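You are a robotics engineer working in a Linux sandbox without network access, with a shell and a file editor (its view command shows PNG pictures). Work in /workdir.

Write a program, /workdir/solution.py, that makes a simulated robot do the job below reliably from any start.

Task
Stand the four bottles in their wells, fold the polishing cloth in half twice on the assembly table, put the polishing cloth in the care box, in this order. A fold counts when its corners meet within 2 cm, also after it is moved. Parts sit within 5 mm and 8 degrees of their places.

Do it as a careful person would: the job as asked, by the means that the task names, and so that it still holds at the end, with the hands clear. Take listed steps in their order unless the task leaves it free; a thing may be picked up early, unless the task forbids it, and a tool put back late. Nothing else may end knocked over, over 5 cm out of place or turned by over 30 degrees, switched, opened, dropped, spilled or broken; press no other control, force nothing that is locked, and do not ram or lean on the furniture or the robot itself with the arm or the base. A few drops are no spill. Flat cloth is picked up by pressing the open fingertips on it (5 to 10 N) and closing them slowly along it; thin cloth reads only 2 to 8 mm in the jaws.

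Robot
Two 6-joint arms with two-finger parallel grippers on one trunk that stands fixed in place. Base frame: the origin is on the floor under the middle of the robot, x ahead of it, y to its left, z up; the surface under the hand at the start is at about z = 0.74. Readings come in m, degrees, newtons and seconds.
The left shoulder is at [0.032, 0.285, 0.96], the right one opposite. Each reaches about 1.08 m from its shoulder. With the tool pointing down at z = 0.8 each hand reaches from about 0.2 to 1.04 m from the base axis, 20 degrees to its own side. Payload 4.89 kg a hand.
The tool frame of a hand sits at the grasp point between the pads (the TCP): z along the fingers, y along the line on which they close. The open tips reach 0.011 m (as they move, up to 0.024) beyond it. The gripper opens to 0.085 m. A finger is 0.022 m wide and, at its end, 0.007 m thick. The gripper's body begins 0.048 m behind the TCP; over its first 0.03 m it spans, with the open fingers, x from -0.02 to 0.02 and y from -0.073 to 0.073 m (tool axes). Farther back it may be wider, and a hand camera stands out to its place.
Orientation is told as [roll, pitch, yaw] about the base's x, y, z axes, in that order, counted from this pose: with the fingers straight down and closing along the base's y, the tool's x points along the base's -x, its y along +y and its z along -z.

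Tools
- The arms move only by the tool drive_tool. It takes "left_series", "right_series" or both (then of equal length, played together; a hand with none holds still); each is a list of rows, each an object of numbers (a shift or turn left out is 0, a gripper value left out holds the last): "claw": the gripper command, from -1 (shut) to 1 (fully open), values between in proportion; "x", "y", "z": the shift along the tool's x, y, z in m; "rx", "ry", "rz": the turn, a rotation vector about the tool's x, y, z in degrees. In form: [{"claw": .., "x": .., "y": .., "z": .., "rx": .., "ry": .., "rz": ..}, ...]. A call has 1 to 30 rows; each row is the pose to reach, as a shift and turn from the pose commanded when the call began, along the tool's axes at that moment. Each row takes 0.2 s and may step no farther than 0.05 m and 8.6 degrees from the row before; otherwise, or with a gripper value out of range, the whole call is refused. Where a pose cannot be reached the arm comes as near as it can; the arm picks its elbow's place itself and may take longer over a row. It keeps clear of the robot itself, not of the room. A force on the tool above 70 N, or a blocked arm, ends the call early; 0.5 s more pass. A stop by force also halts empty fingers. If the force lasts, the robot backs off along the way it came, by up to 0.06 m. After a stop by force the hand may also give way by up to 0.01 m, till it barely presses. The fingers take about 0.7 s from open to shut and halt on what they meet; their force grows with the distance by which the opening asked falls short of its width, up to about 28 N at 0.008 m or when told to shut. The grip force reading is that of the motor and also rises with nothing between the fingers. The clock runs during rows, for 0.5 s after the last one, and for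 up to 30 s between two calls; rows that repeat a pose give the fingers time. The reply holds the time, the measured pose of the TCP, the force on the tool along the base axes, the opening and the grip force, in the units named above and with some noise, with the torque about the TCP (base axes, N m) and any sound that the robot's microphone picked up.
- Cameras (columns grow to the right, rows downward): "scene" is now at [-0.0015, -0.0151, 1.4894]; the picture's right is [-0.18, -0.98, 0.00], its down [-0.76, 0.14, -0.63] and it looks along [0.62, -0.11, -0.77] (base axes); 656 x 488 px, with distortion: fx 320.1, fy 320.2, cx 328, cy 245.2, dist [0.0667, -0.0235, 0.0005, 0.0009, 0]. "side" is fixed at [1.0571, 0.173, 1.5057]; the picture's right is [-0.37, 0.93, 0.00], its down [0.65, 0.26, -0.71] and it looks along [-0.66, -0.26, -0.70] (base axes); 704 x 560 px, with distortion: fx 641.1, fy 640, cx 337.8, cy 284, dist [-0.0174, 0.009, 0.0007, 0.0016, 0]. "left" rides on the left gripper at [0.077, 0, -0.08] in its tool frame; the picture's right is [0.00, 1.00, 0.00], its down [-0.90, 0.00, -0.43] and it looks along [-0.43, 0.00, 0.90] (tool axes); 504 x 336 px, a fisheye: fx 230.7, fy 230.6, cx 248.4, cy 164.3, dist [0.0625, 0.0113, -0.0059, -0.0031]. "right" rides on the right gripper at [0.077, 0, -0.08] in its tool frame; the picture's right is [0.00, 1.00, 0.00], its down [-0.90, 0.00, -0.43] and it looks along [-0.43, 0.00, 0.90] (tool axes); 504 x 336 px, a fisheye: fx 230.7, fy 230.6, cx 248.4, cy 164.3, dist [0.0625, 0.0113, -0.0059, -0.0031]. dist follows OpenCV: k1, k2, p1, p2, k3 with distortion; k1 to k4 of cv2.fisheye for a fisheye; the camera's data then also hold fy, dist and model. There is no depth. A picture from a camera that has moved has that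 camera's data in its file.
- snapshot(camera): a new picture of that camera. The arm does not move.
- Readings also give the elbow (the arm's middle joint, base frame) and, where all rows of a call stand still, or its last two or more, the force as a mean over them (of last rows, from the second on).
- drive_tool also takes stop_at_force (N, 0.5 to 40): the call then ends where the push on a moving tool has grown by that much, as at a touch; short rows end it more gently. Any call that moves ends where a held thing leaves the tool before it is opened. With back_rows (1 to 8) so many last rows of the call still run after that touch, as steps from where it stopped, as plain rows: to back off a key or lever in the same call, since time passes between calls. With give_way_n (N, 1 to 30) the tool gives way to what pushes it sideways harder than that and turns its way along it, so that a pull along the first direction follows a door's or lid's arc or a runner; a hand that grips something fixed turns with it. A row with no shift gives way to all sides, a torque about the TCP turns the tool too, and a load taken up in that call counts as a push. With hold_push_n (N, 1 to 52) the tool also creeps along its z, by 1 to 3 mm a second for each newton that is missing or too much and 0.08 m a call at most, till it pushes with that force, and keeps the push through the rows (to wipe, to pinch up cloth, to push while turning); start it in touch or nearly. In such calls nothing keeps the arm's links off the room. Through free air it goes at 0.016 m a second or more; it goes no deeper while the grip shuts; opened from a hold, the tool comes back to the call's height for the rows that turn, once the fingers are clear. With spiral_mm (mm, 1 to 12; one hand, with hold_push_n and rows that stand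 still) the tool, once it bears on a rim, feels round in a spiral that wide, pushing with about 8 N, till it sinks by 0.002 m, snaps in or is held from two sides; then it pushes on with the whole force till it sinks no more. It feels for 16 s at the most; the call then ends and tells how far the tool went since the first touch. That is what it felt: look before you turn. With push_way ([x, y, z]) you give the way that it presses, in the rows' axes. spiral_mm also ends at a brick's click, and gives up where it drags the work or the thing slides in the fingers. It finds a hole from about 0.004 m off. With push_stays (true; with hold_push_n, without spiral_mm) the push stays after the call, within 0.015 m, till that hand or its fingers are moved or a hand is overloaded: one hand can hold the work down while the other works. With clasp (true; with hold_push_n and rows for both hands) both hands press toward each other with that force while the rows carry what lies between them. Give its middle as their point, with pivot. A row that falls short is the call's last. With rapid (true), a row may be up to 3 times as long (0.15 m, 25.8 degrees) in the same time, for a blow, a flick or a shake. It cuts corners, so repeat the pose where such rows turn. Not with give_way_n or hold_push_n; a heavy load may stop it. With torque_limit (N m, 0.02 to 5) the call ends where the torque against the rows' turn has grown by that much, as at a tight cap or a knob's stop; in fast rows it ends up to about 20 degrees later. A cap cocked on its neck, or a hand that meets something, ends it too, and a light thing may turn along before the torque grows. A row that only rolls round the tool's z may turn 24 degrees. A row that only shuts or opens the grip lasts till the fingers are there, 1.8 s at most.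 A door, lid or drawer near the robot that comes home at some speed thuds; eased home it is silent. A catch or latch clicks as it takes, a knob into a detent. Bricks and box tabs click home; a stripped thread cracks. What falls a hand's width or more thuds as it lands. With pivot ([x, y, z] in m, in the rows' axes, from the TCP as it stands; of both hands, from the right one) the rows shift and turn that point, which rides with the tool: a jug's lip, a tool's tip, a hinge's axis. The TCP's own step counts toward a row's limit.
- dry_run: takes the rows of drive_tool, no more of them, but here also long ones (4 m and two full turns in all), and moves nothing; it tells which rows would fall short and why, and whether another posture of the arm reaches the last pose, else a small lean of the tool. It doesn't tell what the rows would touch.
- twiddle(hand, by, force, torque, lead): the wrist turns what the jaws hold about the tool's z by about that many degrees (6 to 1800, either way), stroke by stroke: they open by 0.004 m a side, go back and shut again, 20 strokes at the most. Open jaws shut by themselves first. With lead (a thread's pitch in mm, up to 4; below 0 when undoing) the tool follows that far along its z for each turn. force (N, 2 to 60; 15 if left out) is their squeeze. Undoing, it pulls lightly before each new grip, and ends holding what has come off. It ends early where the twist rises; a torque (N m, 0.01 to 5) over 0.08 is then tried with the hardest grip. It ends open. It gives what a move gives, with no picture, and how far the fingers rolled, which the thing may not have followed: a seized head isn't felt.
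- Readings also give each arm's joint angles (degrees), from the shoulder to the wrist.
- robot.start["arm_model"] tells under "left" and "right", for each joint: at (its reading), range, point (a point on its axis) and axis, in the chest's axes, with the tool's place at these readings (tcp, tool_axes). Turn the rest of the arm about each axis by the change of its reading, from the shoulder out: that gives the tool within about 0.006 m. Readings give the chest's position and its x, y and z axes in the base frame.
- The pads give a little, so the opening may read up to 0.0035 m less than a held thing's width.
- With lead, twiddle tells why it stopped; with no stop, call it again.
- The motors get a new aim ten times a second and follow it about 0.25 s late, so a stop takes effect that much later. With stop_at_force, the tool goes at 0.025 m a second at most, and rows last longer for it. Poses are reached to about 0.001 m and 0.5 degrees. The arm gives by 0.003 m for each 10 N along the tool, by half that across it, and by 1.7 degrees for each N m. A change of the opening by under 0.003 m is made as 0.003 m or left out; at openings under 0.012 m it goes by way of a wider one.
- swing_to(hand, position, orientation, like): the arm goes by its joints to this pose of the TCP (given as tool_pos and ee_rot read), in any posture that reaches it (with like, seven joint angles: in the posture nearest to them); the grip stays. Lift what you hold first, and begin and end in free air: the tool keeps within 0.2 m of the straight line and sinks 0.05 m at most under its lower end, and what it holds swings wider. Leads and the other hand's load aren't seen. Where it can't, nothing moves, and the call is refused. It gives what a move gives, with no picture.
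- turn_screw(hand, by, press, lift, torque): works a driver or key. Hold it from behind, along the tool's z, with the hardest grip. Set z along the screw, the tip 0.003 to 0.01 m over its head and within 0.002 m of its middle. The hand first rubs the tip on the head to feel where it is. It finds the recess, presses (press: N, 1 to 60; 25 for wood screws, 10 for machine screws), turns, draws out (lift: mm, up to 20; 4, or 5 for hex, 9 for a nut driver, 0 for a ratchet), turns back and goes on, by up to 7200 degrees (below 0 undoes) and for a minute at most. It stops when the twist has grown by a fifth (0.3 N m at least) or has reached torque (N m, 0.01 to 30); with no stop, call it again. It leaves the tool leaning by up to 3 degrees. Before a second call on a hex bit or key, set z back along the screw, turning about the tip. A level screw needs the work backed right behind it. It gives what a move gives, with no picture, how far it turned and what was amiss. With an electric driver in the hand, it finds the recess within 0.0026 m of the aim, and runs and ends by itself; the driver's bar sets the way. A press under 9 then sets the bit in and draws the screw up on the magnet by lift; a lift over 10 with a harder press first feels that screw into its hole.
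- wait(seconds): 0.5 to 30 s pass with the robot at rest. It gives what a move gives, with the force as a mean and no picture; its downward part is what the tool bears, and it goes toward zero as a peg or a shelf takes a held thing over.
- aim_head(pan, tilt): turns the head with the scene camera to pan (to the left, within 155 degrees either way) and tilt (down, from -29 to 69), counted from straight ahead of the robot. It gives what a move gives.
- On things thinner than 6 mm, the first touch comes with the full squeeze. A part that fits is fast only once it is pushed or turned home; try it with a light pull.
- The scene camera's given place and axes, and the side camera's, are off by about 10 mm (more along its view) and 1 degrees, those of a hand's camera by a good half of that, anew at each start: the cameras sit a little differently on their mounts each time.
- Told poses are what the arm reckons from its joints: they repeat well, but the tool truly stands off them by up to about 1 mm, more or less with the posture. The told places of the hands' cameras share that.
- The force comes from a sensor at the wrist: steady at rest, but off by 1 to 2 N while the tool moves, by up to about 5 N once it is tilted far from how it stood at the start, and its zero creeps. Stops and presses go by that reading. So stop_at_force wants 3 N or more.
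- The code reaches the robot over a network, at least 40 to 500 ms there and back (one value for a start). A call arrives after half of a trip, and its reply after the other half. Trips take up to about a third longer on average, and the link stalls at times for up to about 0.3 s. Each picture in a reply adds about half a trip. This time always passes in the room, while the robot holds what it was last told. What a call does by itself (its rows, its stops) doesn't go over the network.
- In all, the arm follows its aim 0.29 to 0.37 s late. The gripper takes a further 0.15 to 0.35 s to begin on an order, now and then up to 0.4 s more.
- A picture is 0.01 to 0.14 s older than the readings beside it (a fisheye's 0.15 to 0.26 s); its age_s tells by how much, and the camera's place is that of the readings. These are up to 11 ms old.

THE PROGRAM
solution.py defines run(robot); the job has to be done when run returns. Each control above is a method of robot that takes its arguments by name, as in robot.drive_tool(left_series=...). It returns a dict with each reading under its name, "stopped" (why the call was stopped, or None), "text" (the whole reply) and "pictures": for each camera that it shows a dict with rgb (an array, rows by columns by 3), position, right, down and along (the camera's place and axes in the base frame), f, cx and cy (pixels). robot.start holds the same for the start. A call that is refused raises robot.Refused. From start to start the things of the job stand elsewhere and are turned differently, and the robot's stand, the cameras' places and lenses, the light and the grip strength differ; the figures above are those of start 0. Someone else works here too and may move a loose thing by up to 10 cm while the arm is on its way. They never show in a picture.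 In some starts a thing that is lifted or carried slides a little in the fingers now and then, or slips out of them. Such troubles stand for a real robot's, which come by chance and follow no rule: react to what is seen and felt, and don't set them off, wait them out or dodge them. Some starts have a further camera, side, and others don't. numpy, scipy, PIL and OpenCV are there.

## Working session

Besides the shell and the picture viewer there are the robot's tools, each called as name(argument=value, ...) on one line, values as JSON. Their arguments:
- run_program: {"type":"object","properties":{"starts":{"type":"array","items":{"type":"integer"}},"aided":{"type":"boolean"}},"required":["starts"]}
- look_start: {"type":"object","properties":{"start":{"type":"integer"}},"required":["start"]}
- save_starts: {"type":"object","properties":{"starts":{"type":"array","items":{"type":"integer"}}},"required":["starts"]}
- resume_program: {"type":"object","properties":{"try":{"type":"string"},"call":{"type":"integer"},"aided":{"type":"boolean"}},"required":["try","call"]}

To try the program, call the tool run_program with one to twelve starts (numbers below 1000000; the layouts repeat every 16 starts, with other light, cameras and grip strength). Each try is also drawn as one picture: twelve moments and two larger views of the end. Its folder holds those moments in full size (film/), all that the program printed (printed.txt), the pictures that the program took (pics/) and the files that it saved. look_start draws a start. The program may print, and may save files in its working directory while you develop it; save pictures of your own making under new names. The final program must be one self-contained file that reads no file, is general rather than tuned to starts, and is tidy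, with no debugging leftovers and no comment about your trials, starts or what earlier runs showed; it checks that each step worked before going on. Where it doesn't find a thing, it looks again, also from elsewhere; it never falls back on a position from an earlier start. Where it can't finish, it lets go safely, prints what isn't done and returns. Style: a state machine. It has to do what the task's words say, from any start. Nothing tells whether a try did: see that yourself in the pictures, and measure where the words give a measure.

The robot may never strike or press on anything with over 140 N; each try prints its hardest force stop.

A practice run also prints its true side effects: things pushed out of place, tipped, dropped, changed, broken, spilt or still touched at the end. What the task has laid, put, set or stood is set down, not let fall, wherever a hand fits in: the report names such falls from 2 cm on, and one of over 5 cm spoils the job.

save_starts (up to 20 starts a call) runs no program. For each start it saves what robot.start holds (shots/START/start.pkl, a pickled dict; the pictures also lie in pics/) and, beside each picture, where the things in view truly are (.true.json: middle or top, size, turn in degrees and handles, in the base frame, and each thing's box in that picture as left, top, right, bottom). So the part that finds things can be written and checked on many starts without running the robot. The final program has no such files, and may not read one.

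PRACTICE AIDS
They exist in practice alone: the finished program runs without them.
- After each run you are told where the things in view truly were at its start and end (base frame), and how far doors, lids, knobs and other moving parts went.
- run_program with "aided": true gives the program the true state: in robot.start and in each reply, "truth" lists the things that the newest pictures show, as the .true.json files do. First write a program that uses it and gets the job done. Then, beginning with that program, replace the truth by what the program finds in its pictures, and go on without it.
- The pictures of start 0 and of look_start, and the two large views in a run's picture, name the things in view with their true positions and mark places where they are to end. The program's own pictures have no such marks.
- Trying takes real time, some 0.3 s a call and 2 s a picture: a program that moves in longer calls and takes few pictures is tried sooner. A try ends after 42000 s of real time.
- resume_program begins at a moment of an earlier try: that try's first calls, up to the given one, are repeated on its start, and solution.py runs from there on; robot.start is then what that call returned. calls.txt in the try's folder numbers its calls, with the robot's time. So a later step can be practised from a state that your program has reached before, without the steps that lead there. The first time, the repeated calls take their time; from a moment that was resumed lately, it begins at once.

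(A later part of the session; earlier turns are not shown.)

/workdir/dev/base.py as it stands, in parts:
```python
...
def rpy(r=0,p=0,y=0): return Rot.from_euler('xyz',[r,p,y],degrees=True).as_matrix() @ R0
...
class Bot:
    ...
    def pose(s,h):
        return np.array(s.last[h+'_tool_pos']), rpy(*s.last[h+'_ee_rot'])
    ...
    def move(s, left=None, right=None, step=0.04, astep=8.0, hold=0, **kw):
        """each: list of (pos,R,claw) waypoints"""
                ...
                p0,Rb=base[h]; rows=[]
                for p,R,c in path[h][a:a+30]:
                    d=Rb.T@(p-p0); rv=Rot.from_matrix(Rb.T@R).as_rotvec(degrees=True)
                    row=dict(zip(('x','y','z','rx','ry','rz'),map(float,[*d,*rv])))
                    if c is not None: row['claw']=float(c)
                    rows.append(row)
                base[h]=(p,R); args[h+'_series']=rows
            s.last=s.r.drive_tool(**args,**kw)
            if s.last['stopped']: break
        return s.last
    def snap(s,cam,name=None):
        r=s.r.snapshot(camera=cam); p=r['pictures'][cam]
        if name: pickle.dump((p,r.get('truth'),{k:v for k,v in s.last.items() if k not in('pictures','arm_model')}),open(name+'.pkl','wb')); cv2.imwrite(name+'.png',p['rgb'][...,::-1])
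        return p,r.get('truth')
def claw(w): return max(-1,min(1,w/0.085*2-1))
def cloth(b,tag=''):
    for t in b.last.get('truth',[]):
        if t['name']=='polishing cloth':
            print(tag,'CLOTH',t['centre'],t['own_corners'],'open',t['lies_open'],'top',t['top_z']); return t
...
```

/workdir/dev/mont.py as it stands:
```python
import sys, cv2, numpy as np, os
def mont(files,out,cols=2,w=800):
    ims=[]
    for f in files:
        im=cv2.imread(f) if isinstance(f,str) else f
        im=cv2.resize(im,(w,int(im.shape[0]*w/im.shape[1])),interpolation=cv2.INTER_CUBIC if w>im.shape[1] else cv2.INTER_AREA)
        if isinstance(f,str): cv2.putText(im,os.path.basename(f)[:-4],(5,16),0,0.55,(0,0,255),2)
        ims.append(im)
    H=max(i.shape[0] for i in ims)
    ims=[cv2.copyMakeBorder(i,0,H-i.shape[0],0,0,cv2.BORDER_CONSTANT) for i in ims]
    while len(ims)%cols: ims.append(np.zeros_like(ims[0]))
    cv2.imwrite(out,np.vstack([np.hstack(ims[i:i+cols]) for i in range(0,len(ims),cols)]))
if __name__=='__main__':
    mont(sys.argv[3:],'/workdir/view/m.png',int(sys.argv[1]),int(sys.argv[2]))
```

```bash
cd /workdir; ls runs; python3 dev/mont.py 3 600 runs/003_start0/{a_left,b_left,b_right,b_scene,b_side}.png runs/004_start2/b_scene.png
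```

```text
002_start0
003_start0
003_start2[ WARN:0@0.062] global loadsave.cpp:275 findDecoder imread_('runs/004_start2/b_scene.png'): can't open/read file: check file path/integrity
Traceback (most recent call last):
  File "/workdir/dev/mont.py", line 14, in <module>
    mont(sys.argv[3:],'/workdir/view/m.png',int(sys.argv[1]),int(sys.argv[2]))
    ~~~~^^^^^^^^^^^^^^^^^^^^^^^^^^^^^^^^^^^^^^^^^^^^^^^^^^^^^^^^^^^^^^^^^^^^^^
  File "/workdir/dev/mont.py", line 6, in mont
    im=cv2.resize(im,(w,int(im.shape[0]*w/im.shape[1])),interpolation=cv2.INTER_CUBIC if w>im.shape[1] else cv2.INTER_AREA)
                            ^^^^^^^^
AttributeError: 'NoneType' object has no attribute 'shape'
```

```bash
cd /workdir && python3 dev/mont.py 3 600 runs/003_start0/a_left.png runs/003_start2/{a_left,b_left,b_right,b_scene,b_side}.png; which gcc cc g++ clang tcc; python3 -m pip list 2>/dev/null; cat runs/003_start2/calls.txt; lscpu | head -20
```

```text
1 2.4 s drive_tool
2 3.9 s drive_tool
3 5.5 s drive_tool
4 15.9 s drive_tool
5 16.0 s snapshot
6 22.0 s drive_tool
7 23.4 s aim_head
8 23.5 s snapshot
9 23.6 s snapshot
10 23.8 s snapshot
11 24.0 s snapshot
12 25.2 s waitwhich: no gcc in (/usr/local/sbin:/usr/local/bin:/usr/sbin:/usr/bin:/sbin:/bin)
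which: no cc in (/usr/local/sbin:/usr/local/bin:/usr/sbin:/usr/bin:/sbin:/bin)
which: no g++ in (/usr/local/sbin:/usr/local/bin:/usr/sbin:/usr/bin:/sbin:/bin)
which: no clang in (/usr/local/sbin:/usr/local/bin:/usr/sbin:/usr/bin:/sbin:/bin)
which: no tcc in (/usr/local/sbin:/usr/local/bin:/usr/sbin:/usr/bin:/sbin:/bin)
bash: lscpu: command not found
```

View /workdir/view/m.png

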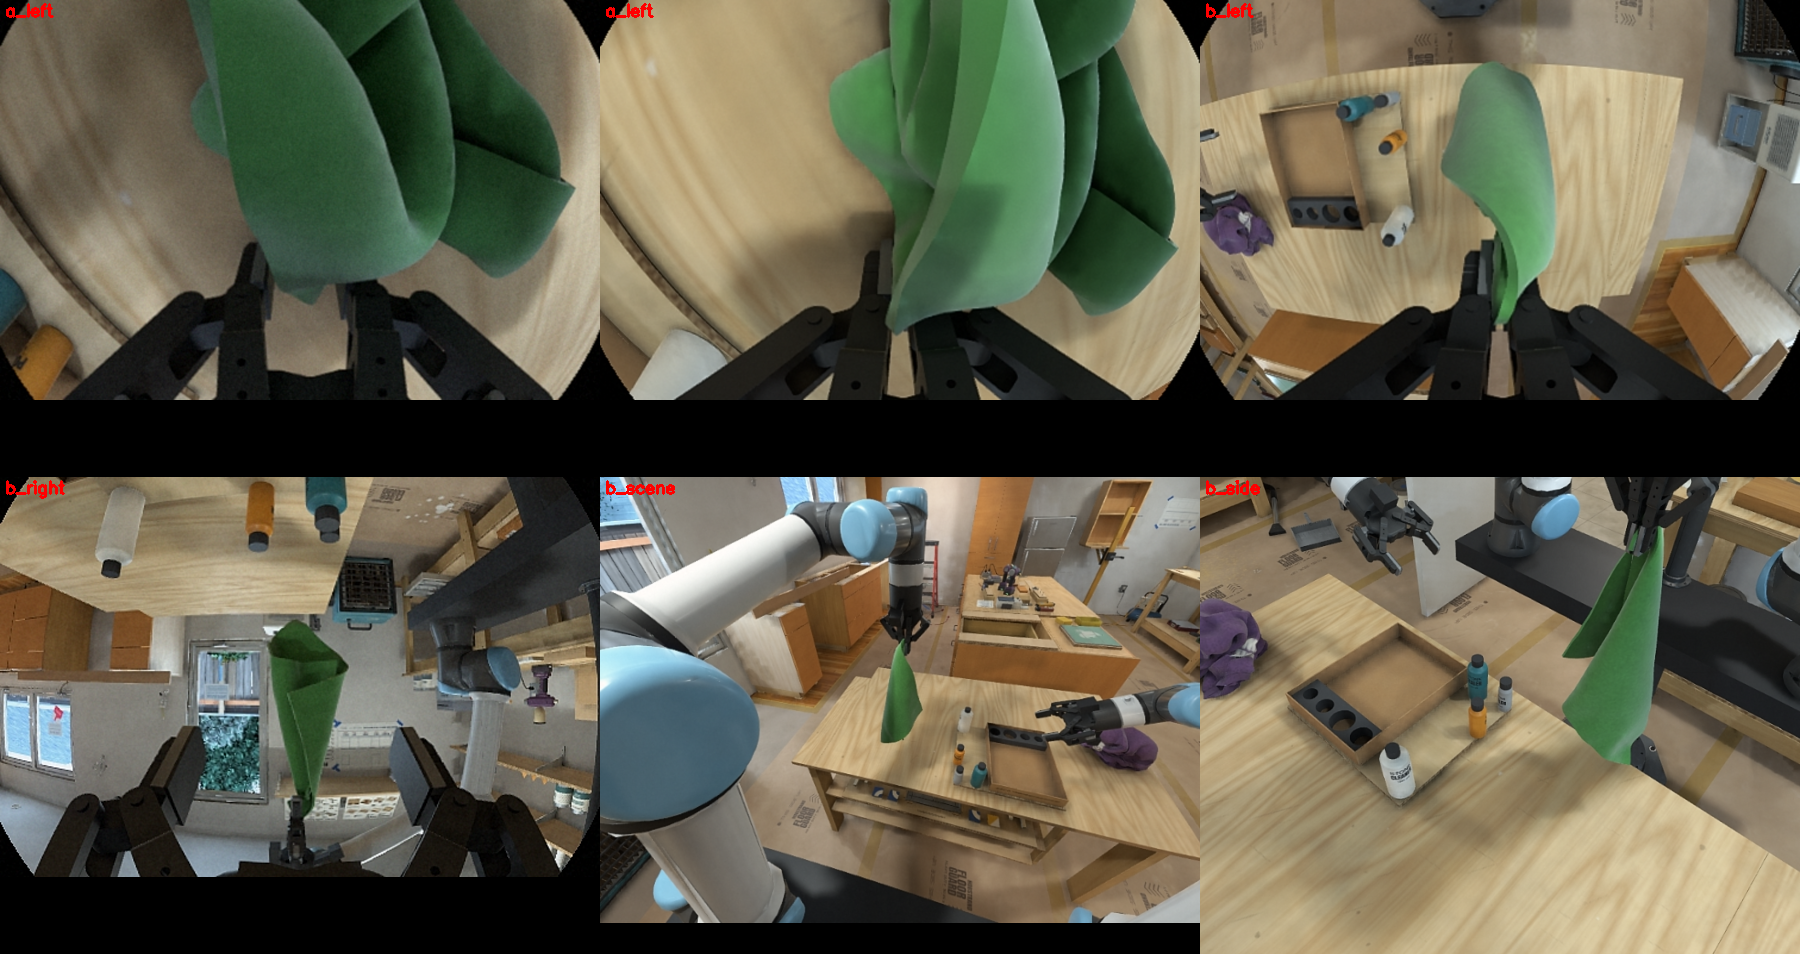

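```bash
cd /workdir && cat >> dev/base.py <<'EOF'
T0=[time.time()]
def lap(b,tag):
    t=time.time(); L=b.last
    print('%s real %.0f t %.1f %s'%(tag,t-T0[0],L['time_s'],(L['stopped'] or '')[:70]),*['| %s f%s w%.4f'%(L[h+'_tool_pos'],L[h+'_force'],L[h+'_gripper_width']) for h in('left','right')]); T0[0]=t
def grip(b,hands,w,n=3,dz=0):
    w0={h:b.last[h+'_gripper_width'] for h in hands}
    for k in range(3):
        a={h+'_series':[{'claw':claw(w0[h]+(w-w0[h])*(i+1)/n),'z':dz*(i+1)/n if k==0 else 0} for i in range(n)] for h in hands}
        b.last=b.r.drive_tool(**a)
        if not b.last['stopped']: break
        lap(b,'  grip stop'); n=1
def up(b,h,dz):
    p,R=b.pose(h); return (p+[0,0,dz],R)
def cc(b): return np.array(cloth(b)['own_corners'])
EOF
cat > dev/exp3.py <<'EOF'
def run(robot):
    b=Bot(robot)
    c=cc(b)
    dR=np.array([0.87,-0.5,0]); dL=np.array([-0.1,1.0,0]); dL/=np.linalg.norm(dL)
    pR=c[3]-0.018*dR; pL=c[2]-0.018*dL
    RR=rpy(0,0,150); RL=rpy(0,0,-85)
    b.move(left=[([*pL[:2],0.95],RL,claw(0.05)),([*pL[:2],0.79],RL)],right=[([*pR[:2],0.95],RR,claw(0.05)),([*pR[:2],0.79],RR)]); lap(b,'above')
    b.snap('left','a_left'); b.snap('right','a_right')
    b.move(left=([*pL[:2],0.7615],RL),right=([*pR[:2],0.7615],RR),step=0.015); lap(b,'down')
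    grip(b,['left','right'],0,n=2,dz=-0.002); lap(b,'shut'); cc(b)
    b.move(left=[([*pL[:2],0.86],RL),([0.72,0.335,1.10],rpy(0,0,-90))],right=[([*pR[:2],0.86],RR),([0.72,0.105,1.10],rpy(0,0,90))]); lap(b,'lift'); cc(b)
    b.snap('scene','b_scene');b.snap('side','b_side')
    b.move(left=([0.72,0.375,1.10],),stop_at_force=3); lap(b,'stretch'); cc(b)
    b.snap('scene','c_scene');b.snap('side','c_side')
    yl=b.pose('left')[0][1]-0.008; yr=0.105
    b.move(left=[([0.76,yl,1.03],),([0.60,yl,0.88],),([0.47,yl,0.785],),([0.44,yl,0.772],)],right=[([0.76,yr,1.03],),([0.60,yr,0.88],),([0.47,yr,0.785],),([0.44,yr,0.772],)]); lap(b,'lay'); cc(b)
    b.snap('scene','d_scene');b.snap('side','d_side')
    grip(b,['left','right'],0.05,n=1); lap(b,'open')
    b.move(left=[up(b,'left',0.06),([0.6,0.22,0.97],rpy(0,20,0))],right=[up(b,'right',0.06),([0.5,-0.1,1.0],rpy(0,0,60))]); lap(b,'away'); cc(b)
    b.snap('left','e_left');b.snap('side','e_side')
EOF
cat dev/base.py dev/exp3.py > solution.py
```

```text
(no output)
```

run_program(starts=[0], aided=true)

```text
start 0: the program ran to its end; ended at 23 s after 18 calls; force stops 0; side effects: none; picture: runs/004_start0/film.png
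truly, at the start (base frame, m): sealer bottle middle [0.554, -0.173, 0.806], turned 78.0 degrees; cleaner bottle middle [0.687, -0.127, 0.814], turned -17.0 degrees; polish bottle middle [0.613, -0.171, 0.799], turned -77.0 degrees; filler bottle middle [0.471, -0.179, 0.793], turned 16.0 degrees; polishing cloth middle [0.538, 0.115, 0.765], its own corners [[0.608, 0.18, 0.744], [0.549, 0.093, 0.742], [0.456, 0.205, 0.744], [0.628, 0.05, 0.751]], 20% lying open; assembly table top [0.76, -0.14, 0.74], turned -90.0 degrees; care box top [0.534, -0.335, 0.756], turned -90.0 degrees; care box middle [0.57, -0.335, 0.774], turned -90.0 degrees; care kit board middle [0.57, -0.28, 0.746], turned -90.0 degrees
truly, at the end (base frame, m): sealer bottle middle [0.554, -0.173, 0.806], turned 78.0 degrees; cleaner bottle middle [0.687, -0.127, 0.814], turned -17.0 degrees; polish bottle middle [0.613, -0.171, 0.799], turned -77.0 degrees; filler bottle middle [0.471, -0.179, 0.793], turned 16.0 degrees; polishing cloth middle [0.73, 0.201, 0.759], its own corners [[0.73, 0.097, 0.743], [0.694, 0.297, 0.743], [0.721, 0.379, 0.754], [0.695, 0.145, 0.792]], 27% lying open; assembly table top [0.76, -0.14, 0.74], turned -90.0 degrees; care box top [0.534, -0.335, 0.756], turned -90.0 degrees
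 CLOTH [0.538, 0.115, 0.765] [[0.608, 0.18, 0.744], [0.549, 0.093, 0.742], [0.456, 0.205, 0.744], [0.628, 0.05, 0.751]] open 0.2 top 0.823
above real 14 t 5.4  | [0.4578, 0.1869, 0.7896] f[0.8, -0.4, -0.4] w0.0503 | [0.6126, 0.0587, 0.79] f[0.2, -0.2, -0.5] w0.0503
down real 13 t 7.2  | [0.4583, 0.1875, 0.7618] f[-0.2, 0.6, -0.1] w0.0503 | [0.6119, 0.059, 0.7616] f[0.2, -0.1, -0.3] w0.0503
shut real 19 t 9.1  | [0.4577, 0.1873, 0.7639] f[0.3, 0.1, 0.2] w0.0040 | [0.6118, 0.0592, 0.7639] f[-0.8, -0.7, 2.5] w0.0029
 CLOTH [0.537, 0.116, 0.766] [[0.608, 0.18, 0.743], [0.549, 0.093, 0.742], [0.456, 0.206, 0.746], [0.628, 0.05, 0.752]] open 0.18 top 0.823
lift real 48 t 12.7  | [0.7213, 0.3357, 1.0992] f[0.8, -0.7, -1.1] w0.0036 | [0.7159, 0.1029, 1.0924] f[-0.1, 0.2, -0.3] w0.0029
 CLOTH [0.716, 0.223, 0.967] [[0.698, 0.08, 0.806], [0.658, 0.366, 0.834], [0.721, 0.354, 1.081], [0.716, 0.085, 1.08]] open 0.14 top 1.116
stretch real 29 t 15.2 stopped in row 1 (left hand): the force on the tool changed by as much | [0.7204, 0.3575, 1.0991] f[0.4, -1.0, -0.5] w0.0036 | [0.7149, 0.1033, 1.0917] f[0.4, 0.9, -0.8] w0.0029
 CLOTH [0.712, 0.239, 0.966] [[0.705, 0.092, 0.801], [0.658, 0.39, 0.834], [0.72, 0.376, 1.082], [0.716, 0.086, 1.08]] open 0.14 top 1.118
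lay real 35 t 17.9  | [0.7466, 0.3518, 1.0535] f[0.0, 0.1, -0.3] w0.0036 | [0.7385, 0.1032, 1.0561] f[0.0, 0.2, -0.5] w0.0029
 CLOTH [0.742, 0.23, 0.925] [[0.758, 0.087, 0.769], [0.698, 0.375, 0.785], [0.746, 0.37, 1.036], [0.739, 0.085, 1.044]] open 0.14 top 1.074
open real 31 t 20.9  | [0.7466, 0.3518, 1.0535] f[0.2, 0.4, 0.0] w0.0500 | [0.7384, 0.1037, 1.0564] f[-0.5, 0.1, -0.4] w0.0503
away real 3 t 22.1  | [0.7462, 0.3516, 1.0831] f[-0.1, -0.2, -0.2] w0.0500 | [0.7377, 0.1021, 1.0614] f[-0.1, 0.1, -0.3] w0.0503
 CLOTH [0.73, 0.201, 0.759] [[0.73, 0.097, 0.743], [0.694, 0.297, 0.743], [0.721, 0.379, 0.754], [0.695, 0.145, 0.792]] open 0.27 top 0.802
```

```bash
cd /workdir; R=$(ls -d runs/* | tail -1); cat $R/printed.txt; python3 dev/mont.py 4 480 $R/[a-z]_*.png
```

```text
 CLOTH [0.538, 0.115, 0.765] [[0.608, 0.18, 0.744], [0.549, 0.093, 0.742], [0.456, 0.205, 0.744], [0.628, 0.05, 0.751]] open 0.2 top 0.823
above real 14 t 5.4  | [0.4578, 0.1869, 0.7896] f[0.8, -0.4, -0.4] w0.0503 | [0.6126, 0.0587, 0.79] f[0.2, -0.2, -0.5] w0.0503
down real 13 t 7.2  | [0.4583, 0.1875, 0.7618] f[-0.2, 0.6, -0.1] w0.0503 | [0.6119, 0.059, 0.7616] f[0.2, -0.1, -0.3] w0.0503
shut real 19 t 9.1  | [0.4577, 0.1873, 0.7639] f[0.3, 0.1, 0.2] w0.0040 | [0.6118, 0.0592, 0.7639] f[-0.8, -0.7, 2.5] w0.0029
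 CLOTH [0.537, 0.116, 0.766] [[0.608, 0.18, 0.743], [0.549, 0.093, 0.742], [0.456, 0.206, 0.746], [0.628, 0.05, 0.752]] open 0.18 top 0.823
lift real 48 t 12.7  | [0.7213, 0.3357, 1.0992] f[0.8, -0.7, -1.1] w0.0036 | [0.7159, 0.1029, 1.0924] f[-0.1, 0.2, -0.3] w0.0029
 CLOTH [0.716, 0.223, 0.967] [[0.698, 0.08, 0.806], [0.658, 0.366, 0.834], [0.721, 0.354, 1.081], [0.716, 0.085, 1.08]] open 0.14 top 1.116
stretch real 29 t 15.2 stopped in row 1 (left hand): the force on the tool changed by as much | [0.7204, 0.3575, 1.0991] f[0.4, -1.0, -0.5] w0.0036 | [0.7149, 0.1033, 1.0917] f[0.4, 0.9, -0.8] w0.0029
 CLOTH [0.712, 0.239, 0.966] [[0.705, 0.092, 0.801], [0.658, 0.39, 0.834], [0.72, 0.376, 1.082], [0.716, 0.086, 1.08]] open 0.14 top 1.118
lay real 35 t 17.9  | [0.7466, 0.3518, 1.0535] f[0.0, 0.1, -0.3] w0.0036 | [0.7385, 0.1032, 1.0561] f[0.0, 0.2, -0.5] w0.0029
 CLOTH [0.742, 0.23, 0.925] [[0.758, 0.087, 0.769], [0.698, 0.375, 0.785], [0.746, 0.37, 1.036], [0.739, 0.085, 1.044]] open 0.14 top 1.074
open real 31 t 20.9  | [0.7466, 0.3518, 1.0535] f[0.2, 0.4, 0.0] w0.0500 | [0.7384, 0.1037, 1.0564] f[-0.5, 0.1, -0.4] w0.0503
away real 3 t 22.1  | [0.7462, 0.3516, 1.0831] f[-0.1, -0.2, -0.2] w0.0500 | [0.7377, 0.1021, 1.0614] f[-0.1, 0.1, -0.3] w0.0503
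 CLOTH [0.73, 0.201, 0.759] [[0.73, 0.097, 0.743], [0.694, 0.297, 0.743], [0.721, 0.379, 0.754], [0.695, 0.145, 0.792]] open 0.27 top 0.802
```

View /workdir/view/m.png

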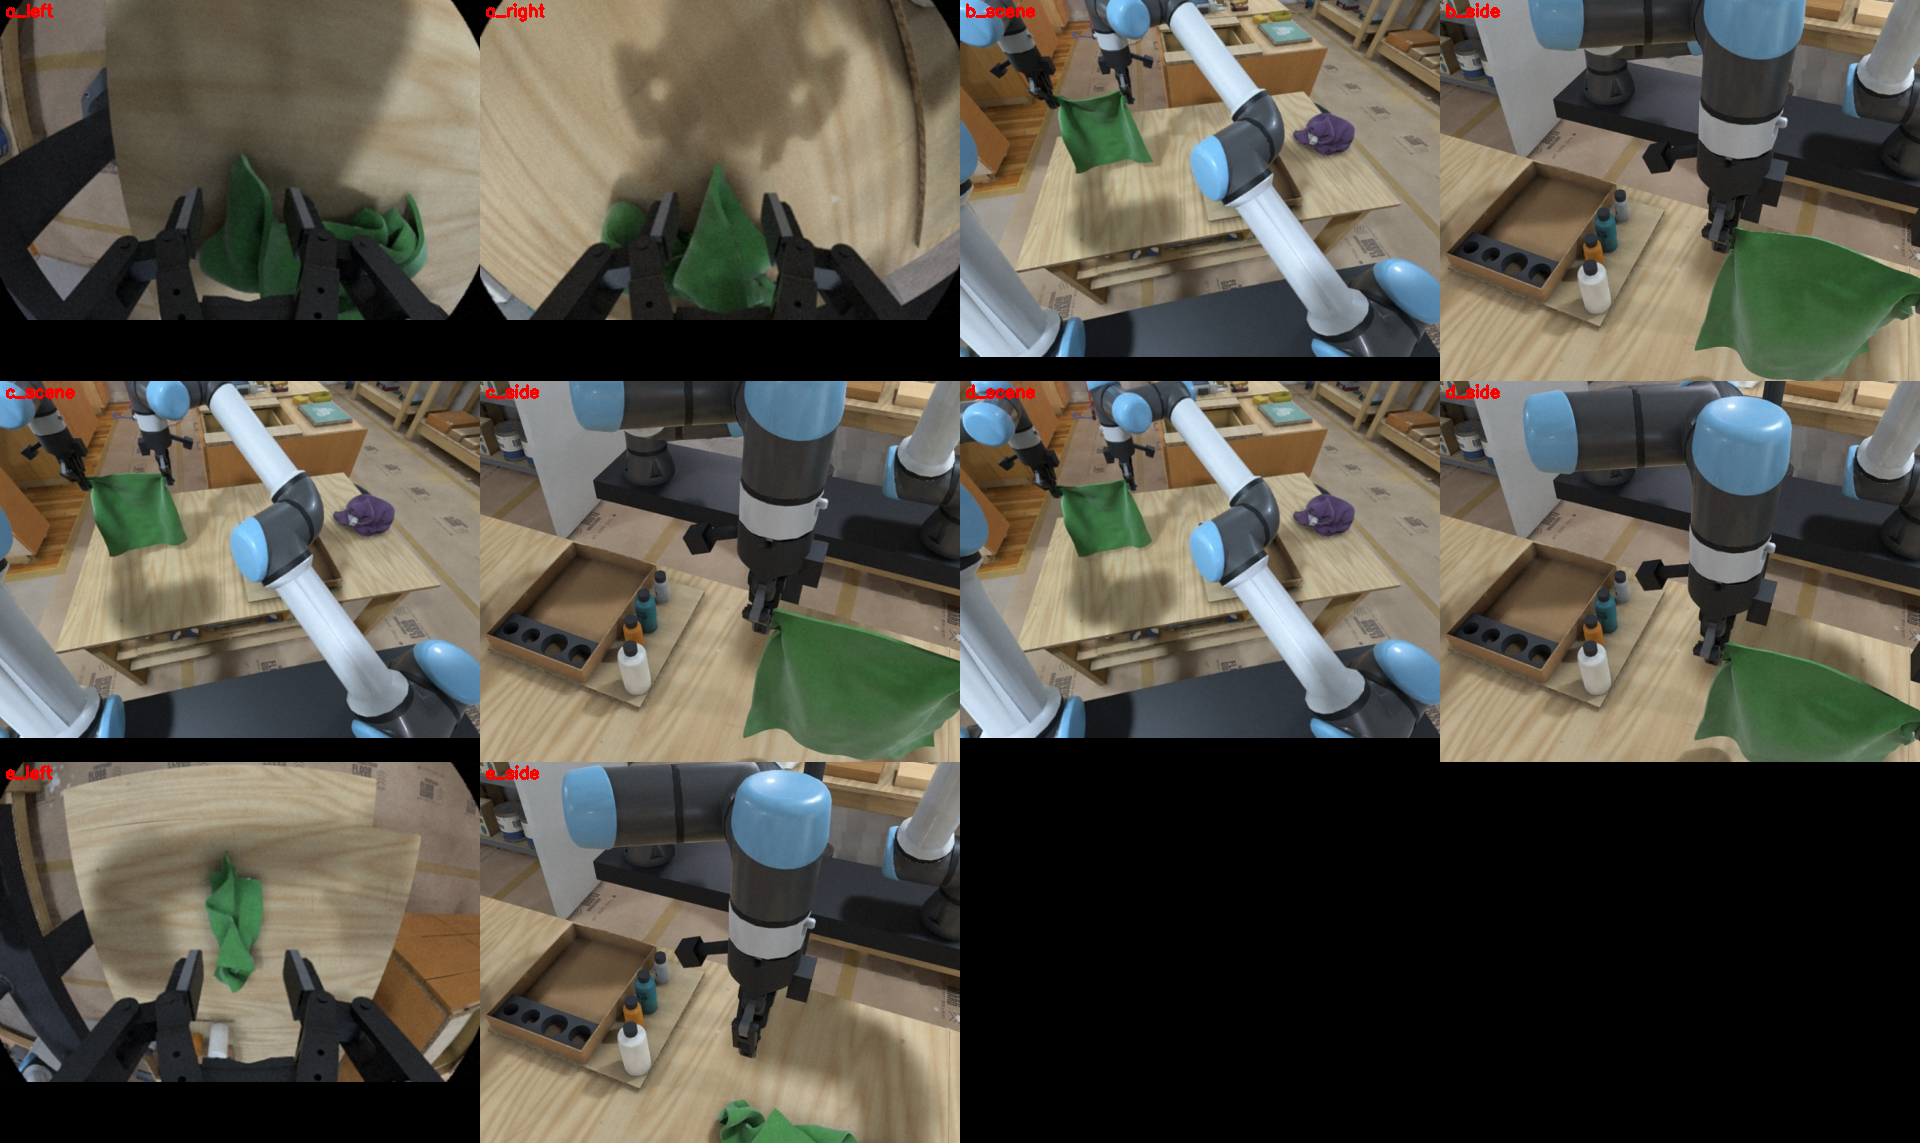

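```bash
cd /workdir && cat runs/004_start0/calls.txt | head -8; python3 - <<'EOF'
s=open('dev/base.py').read()
s=s.replace("""            if s.last['stopped']: break
        return s.last""","""            if s.last['stopped']: break
            for h in ways:
                if np.linalg.norm(s.pose(h)[0]-base[h][0])>0.012: raise RuntimeError('short '+h+str(base[h][0])+s.last['text'])
        return s.last""")
open('dev/base.py','w').write(s)
EOF
cat > dev/exp4.py <<'EOF'
def run(robot):
    b=Bot(robot)
    yl,yr=0.26,0.005
    b.move(left=[up(b,'left',0.1),([0.47,yl-0.02,1.09],rpy(0,0,-90))],right=[up(b,'right',0.1),([0.47,yr,1.09],rpy(0,0,90))]); lap(b,'lift'); cc(b)
    b.move(left=[([0.42,yl,1.055],),([0.44,yl,0.99],),([0.55,yl,0.88],),([0.68,yl,0.79],),([0.73,yl,0.772],)],right=[([0.42,yr,1.055],),([0.44,yr,0.99],),([0.55,yr,0.88],),([0.68,yr,0.79],),([0.73,yr,0.772],)]); lap(b,'lay'); cc(b)
    b.snap('scene','d_scene');b.snap('side','d_side')
    b.move(left=[([0.73,yl,0.773],None,claw(0.04)),up(b,'left',0.003),up(b,'left',0.004),up(b,'left',0.005),up(b,'left',0.08),([0.62,0.13,1.0],rpy(0,20,0))],right=[([0.73,yr,0.773],None,claw(0.04)),up(b,'right',0.003),up(b,'right',0.004),up(b,'right',0.005),up(b,'right',0.08),([0.6,-0.25,1.0],rpy(0,0,60))]); lap(b,'away'); cc(b)
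    b.snap('left','e_left');b.snap('side','e_side')
EOF
cat dev/base.py dev/exp4.py > solution.py
```

```text
1 5.4 s drive_tool
2 5.6 s snapshot
3 5.9 s snapshot
4 7.2 s drive_tool
5 9.1 s drive_tool
6 12.7 s drive_tool
7 12.8 s snapshot
8 13.1 s snapshot
```

resume_program(try="004_start0", call=5, aided=true)

```text
start 0: the program ran to its end; ended at 22 s after 7 calls; force stops 0; side effects: none; picture: runs/005_start0/film.png
truly, at the start (base frame, m): sealer bottle middle [0.554, -0.173, 0.806], turned 78.0 degrees; cleaner bottle middle [0.687, -0.127, 0.814], turned -17.0 degrees; polish bottle middle [0.613, -0.171, 0.799], turned -77.0 degrees; filler bottle middle [0.471, -0.179, 0.793], turned 16.0 degrees; polishing cloth middle [0.538, 0.115, 0.765], its own corners [[0.608, 0.18, 0.744], [0.549, 0.093, 0.742], [0.456, 0.205, 0.744], [0.628, 0.05, 0.751]], 20% lying open; assembly table top [0.76, -0.14, 0.74], turned -90.0 degrees; care box top [0.534, -0.335, 0.756], turned -90.0 degrees; care box middle [0.57, -0.335, 0.774], turned -90.0 degrees; care kit board middle [0.57, -0.28, 0.746], turned -90.0 degrees
truly, at the end (base frame, m): sealer bottle middle [0.554, -0.173, 0.806], turned 78.0 degrees; cleaner bottle middle [0.687, -0.127, 0.814], turned -17.0 degrees; polish bottle middle [0.613, -0.171, 0.799], turned -77.0 degrees; filler bottle middle [0.471, -0.179, 0.793], turned 16.0 degrees; polishing cloth middle [0.618, 0.135, 0.743], its own corners [[0.464, -0.036, 0.743], [0.453, 0.286, 0.743], [0.768, 0.293, 0.743], [0.771, -0.024, 0.743]], 99% lying open; assembly table top [0.76, -0.14, 0.74], turned -90.0 degrees; care box top [0.534, -0.335, 0.756], turned -90.0 degrees; care box middle [0.57,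 -0.335, 0.774], turned -90.0 degrees; care kit board middle [0.57, -0.28, 0.746], turned -90.0 degrees
lift real 80 t 12.2  | [0.4713, 0.2399, 1.0899] f[0.2, -0.1, -0.8] w0.0036 | [0.4694, 0.0045, 1.0885] f[0.3, 0.5, -0.6] w0.0029
 CLOTH [0.474, 0.121, 0.961] [[0.492, -0.033, 0.808], [0.432, 0.264, 0.821], [0.471, 0.259, 1.072], [0.47, -0.013, 1.077]] open 0.13 top 1.111
lay real 50 t 15.8  | [0.7302, 0.2604, 0.7729] f[0.7, -2.5, 0.0] w0.0036 | [0.7285, 0.0055, 0.772] f[-0.5, 2.3, -0.1] w0.0029
 CLOTH [0.614, 0.135, 0.749] [[0.464, -0.036, 0.743], [0.454, 0.287, 0.743], [0.73, 0.279, 0.756], [0.729, -0.012, 0.76]] open 0.82 top 0.798
away real 32 t 21.0  | [0.621, 0.132, 1.0012] f[-0.5, 0.1, -0.4] w0.0395 | [0.6011, -0.2512, 1.0] f[-0.3, -0.1, 0.1] w0.0401
 CLOTH [0.618, 0.135, 0.743] [[0.464, -0.036, 0.743], [0.453, 0.286, 0.743], [0.768, 0.293, 0.743], [0.771, -0.024, 0.743]] open 0.99 top 0.749
```

```bash
cd /workdir; R=$(ls -d runs/* | tail -1); echo $R; cat $R/calls.txt; python3 dev/mont.py 2 640 $R/[a-z]_*.png
```

```text
runs/005_start0
1 5.4 s drive_tool
2 5.6 s snapshot
3 5.9 s snapshot
4 7.2 s drive_tool
5 9.1 s drive_tool
6 12.2 s drive_tool
7 15.8 s drive_tool
8 16.0 s snapshot
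9 16.2 s snapshot
10 21.0 s drive_tool
11 21.2 s snapshot
12 21.5 s snapshot
```

View /workdir/view/m.png

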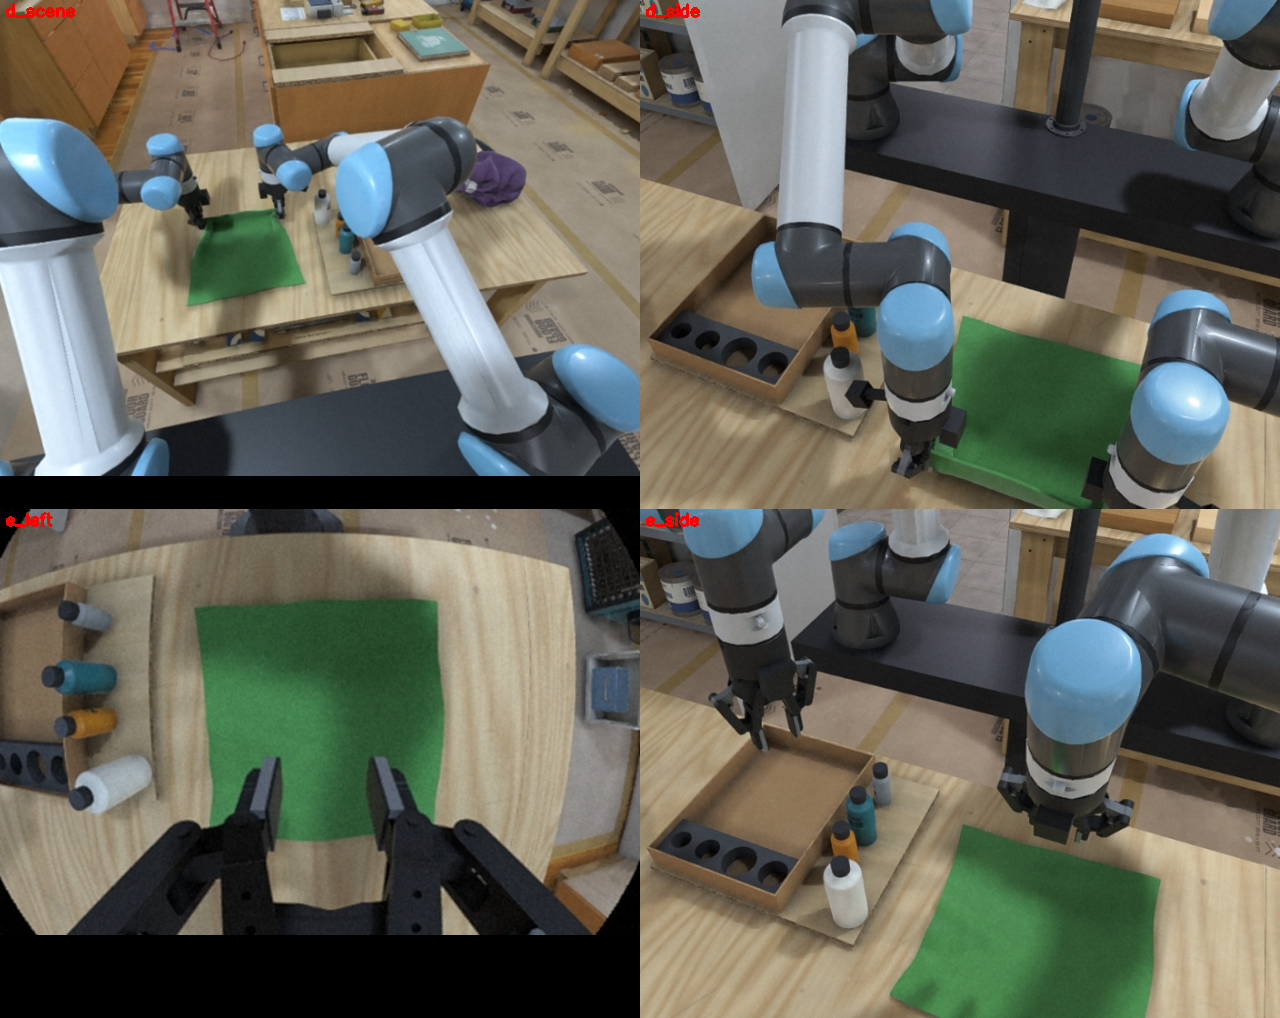

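```bash
cd /workdir && cat > dev/exp5.py <<'EOF'
def run(robot):
    b=Bot(robot); b.last=robot.wait(seconds=0.5)
    c=cc(b); RL=rpy(0,0,-90); RR=rpy(0,0,90)
    pL=c[2][:2]+[-0.015,-0.022]; pR=c[3][:2]+[-0.029,0.022]
    b.move(left=[([*pL,0.86],RL,claw(0.04)),([*pL,0.772],RL)],right=[([*pR,0.86],RR,claw(0.04)),([*pR,0.772],RR)]); lap(b,'above')
    b.move(left=([*pL,0.7605],RL),right=([*pR,0.7605],RR),step=0.01); lap(b,'down')
    b.snap('left','a_left'); b.snap('right','a_right')
    grip(b,['left','right'],0,n=4,dz=-0.0015); lap(b,'shut'); cc(b)
    b.snap('left','b_left'); b.snap('right','b_right')
    b.move(left=([pL[0]-0.04,pL[1],0.84],RL),right=([pR[0]-0.04,pR[1],0.84],RR)); lap(b,'lift'); cc(b)
    b.snap('left','c_left'); b.snap('right','c_right'); b.snap('side','c_side')
    xl=c[1][0]+0.012; xr=c[0][0]+0.02
    b.move(left=[([0.64,pL[1],0.885],),([0.55,pL[1],0.86],),([0.49,pL[1],0.81],),([xl,pL[1],0.775],)],right=[([0.64,pR[1],0.885],),([0.55,pR[1],0.86],),([0.49,pR[1],0.81],),([xr,pR[1],0.775],)]); lap(b,'fold'); cc(b)
    b.snap('left','d_left'); b.snap('right','d_right'); b.snap('side','d_side')
    grip(b,['left','right'],0.05,n=1); lap(b,'open'); cc(b)
    b.snap('left','e_left'); b.snap('right','e_right')
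    b.move(left=up(b,'left',0.1),right=up(b,'right',0.1)); lap(b,'up'); cc(b)
    b.snap('left','f_left'); b.snap('right','f_right'); b.snap('side','f_side')
EOF
cat dev/base.py dev/exp5.py > solution.py
```

```text
(no output)
```

resume_program(try="005_start0", call=12, aided=true)

```text
start 0: the program ran to its end; ended at 48 s after 23 calls; force stops 0; side effects: none; picture: runs/006_start0/film.png
truly, at the start (base frame, m): sealer bottle middle [0.554, -0.173, 0.806], turned 78.0 degrees; cleaner bottle middle [0.687, -0.127, 0.814], turned -17.0 degrees; polish bottle middle [0.613, -0.171, 0.799], turned -77.0 degrees; filler bottle middle [0.471, -0.179, 0.793], turned 16.0 degrees; polishing cloth middle [0.538, 0.115, 0.765], its own corners [[0.608, 0.18, 0.744], [0.549, 0.093, 0.742], [0.456, 0.205, 0.744], [0.628, 0.05, 0.751]], 20% lying open; assembly table top [0.76, -0.14, 0.74], turned -90.0 degrees; care box top [0.534, -0.335, 0.756], turned -90.0 degrees; care box middle [0.57, -0.335, 0.774], turned -90.0 degrees; care kit board middle [0.57, -0.28, 0.746], turned -90.0 degrees
truly, at the end (base frame, m): sealer bottle middle [0.554, -0.173, 0.806], turned 78.0 degrees; cleaner bottle middle [0.687, -0.127, 0.814], turned -17.0 degrees; polish bottle middle [0.613, -0.171, 0.799], turned -77.0 degrees; filler bottle middle [0.471, -0.179, 0.793], turned 16.0 degrees; polishing cloth middle [0.532, 0.134, 0.746], its own corners [[0.496, -0.038, 0.743], [0.461, 0.283, 0.743], [0.43, 0.286, 0.745], [0.453, -0.031, 0.743]], 56% lying open; assembly table top [0.76, -0.14, 0.74], turned -90.0 degrees; care box top [0.534, -0.335, 0.756], turned -90.0 degrees; care kit board middle [0.57, -0.28, 0.746], turned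 -90.0 degrees; care box middle [0.57, -0.335, 0.774], turned -90.0 degrees; blue tile middle [0.475, 0.23, 0.444], turned -177.0 degrees; blue tile middle [0.475, 0.15, 0.444], turned -93.0 degrees
 CLOTH [0.618, 0.135, 0.743] [[0.464, -0.036, 0.743], [0.453, 0.286, 0.743], [0.768, 0.293, 0.743], [0.771, -0.024, 0.743]] open 0.99 top 0.749
above real 170 t 26.6  | [0.7534, 0.2707, 0.772] f[0.7, 0.1, 0.4] w0.0395 | [0.7429, -0.0013, 0.7733] f[-0.4, 0.6, 0.4] w0.0401
down real 9 t 27.8  | [0.7537, 0.2706, 0.7649] f[0.4, -0.1, 8.8] w0.0405 | [0.7425, -0.0019, 0.7653] f[0.0, 0.2, 10.5] w0.0405
shut real 88 t 36.0  | [0.7532, 0.2706, 0.7666] f[-1.9, -2.1, 8.7] w0.0047 | [0.7423, -0.002, 0.7672] f[-0.5, 0.5, 10.2] w0.0076
 CLOTH [0.627, 0.135, 0.743] [[0.47, -0.035, 0.743], [0.465, 0.287, 0.743], [0.754, 0.292, 0.746], [0.758, -0.024, 0.743]] open 0.95 top 0.757
lift real 36 t 38.6  | [0.7125, 0.271, 0.8355] f[0.6, 0.6, -0.7] w0.0044 | [0.702, -0.0021, 0.8347] f[0.1, 0.2, -0.3] w0.0044
 CLOTH [0.617, 0.135, 0.759] [[0.47, -0.035, 0.743], [0.465, 0.287, 0.743], [0.714, 0.293, 0.815], [0.707, -0.024, 0.794]] open 0.81 top 0.827
fold real 51 t 42.3  | [0.4655, 0.2701, 0.7752] f[1.0, -0.2, 0.5] w0.0044 | [0.4833, -0.0019, 0.7764] f[-1.7, 0.3, 4.9] w0.0044
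 CLOTH [0.529, 0.134, 0.748] [[0.473, -0.035, 0.743], [0.462, 0.287, 0.743], [0.467, 0.292, 0.754], [0.499, -0.023, 0.748]] open 0.46 top 0.766
open real 45 t 45.2  | [0.4656, 0.27, 0.7754] f[0.5, 0.1, 0.4] w0.0500 | [0.4837, -0.0021, 0.7762] f[-0.3, 0.2, 0.3] w0.0500
 CLOTH [0.535, 0.135, 0.748] [[0.5, -0.038, 0.743], [0.461, 0.282, 0.743], [0.443, 0.287, 0.769], [0.523, -0.023, 0.755]] open 0.48 top 0.773
up real 15 t 47.4  | [0.4654, 0.27, 0.875] f[0.7, -0.1, -0.4] w0.0500 | [0.4841, -0.0024, 0.875] f[0.1, 0.0, -0.3] w0.0500
 CLOTH [0.532, 0.134, 0.746] [[0.496, -0.038, 0.743], [0.461, 0.283, 0.743], [0.43, 0.286, 0.745], [0.453, -0.031, 0.743]] open 0.56 top 0.758
```

```bash
cd /workdir; R=$(ls -d runs/* | tail -1); echo $R; cat $R/calls.txt | tr '\n' ';'; python3 dev/mont.py 4 480 $R/[a-z]_{left,right}.png $R/[a-z]_side.png
```

```text
runs/006_start0
1 5.4 s drive_tool;2 5.6 s snapshot;3 5.9 s snapshot;4 7.2 s drive_tool;5 9.1 s drive_tool;6 12.2 s drive_tool;7 15.8 s drive_tool;8 16.0 s snapshot;9 16.2 s snapshot;10 21.0 s drive_tool;11 21.2 s snapshot;12 21.5 s snapshot;13 22.8 s wait;14 26.6 s drive_tool;15 27.8 s drive_tool;16 28.0 s snapshot;17 28.3 s snapshot;18 36.0 s drive_tool;19 36.2 s snapshot;20 36.4 s snapshot;21 38.6 s drive_tool;22 38.8 s snapshot;23 39.0 s snapshot;24 39.3 s snapshot;25 42.3 s drive_tool;26 42.5 s snapshot;27 42.8 s snapshot;28 43.1 s snapshot;29 45.2 s drive_tool;30 45.4 s snapshot;31 45.7 s snapshot;32 47.4 s drive_tool;33 47.5 s snapshot;34 47.8 s snapshot;35 48.1 s snapshot;
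```

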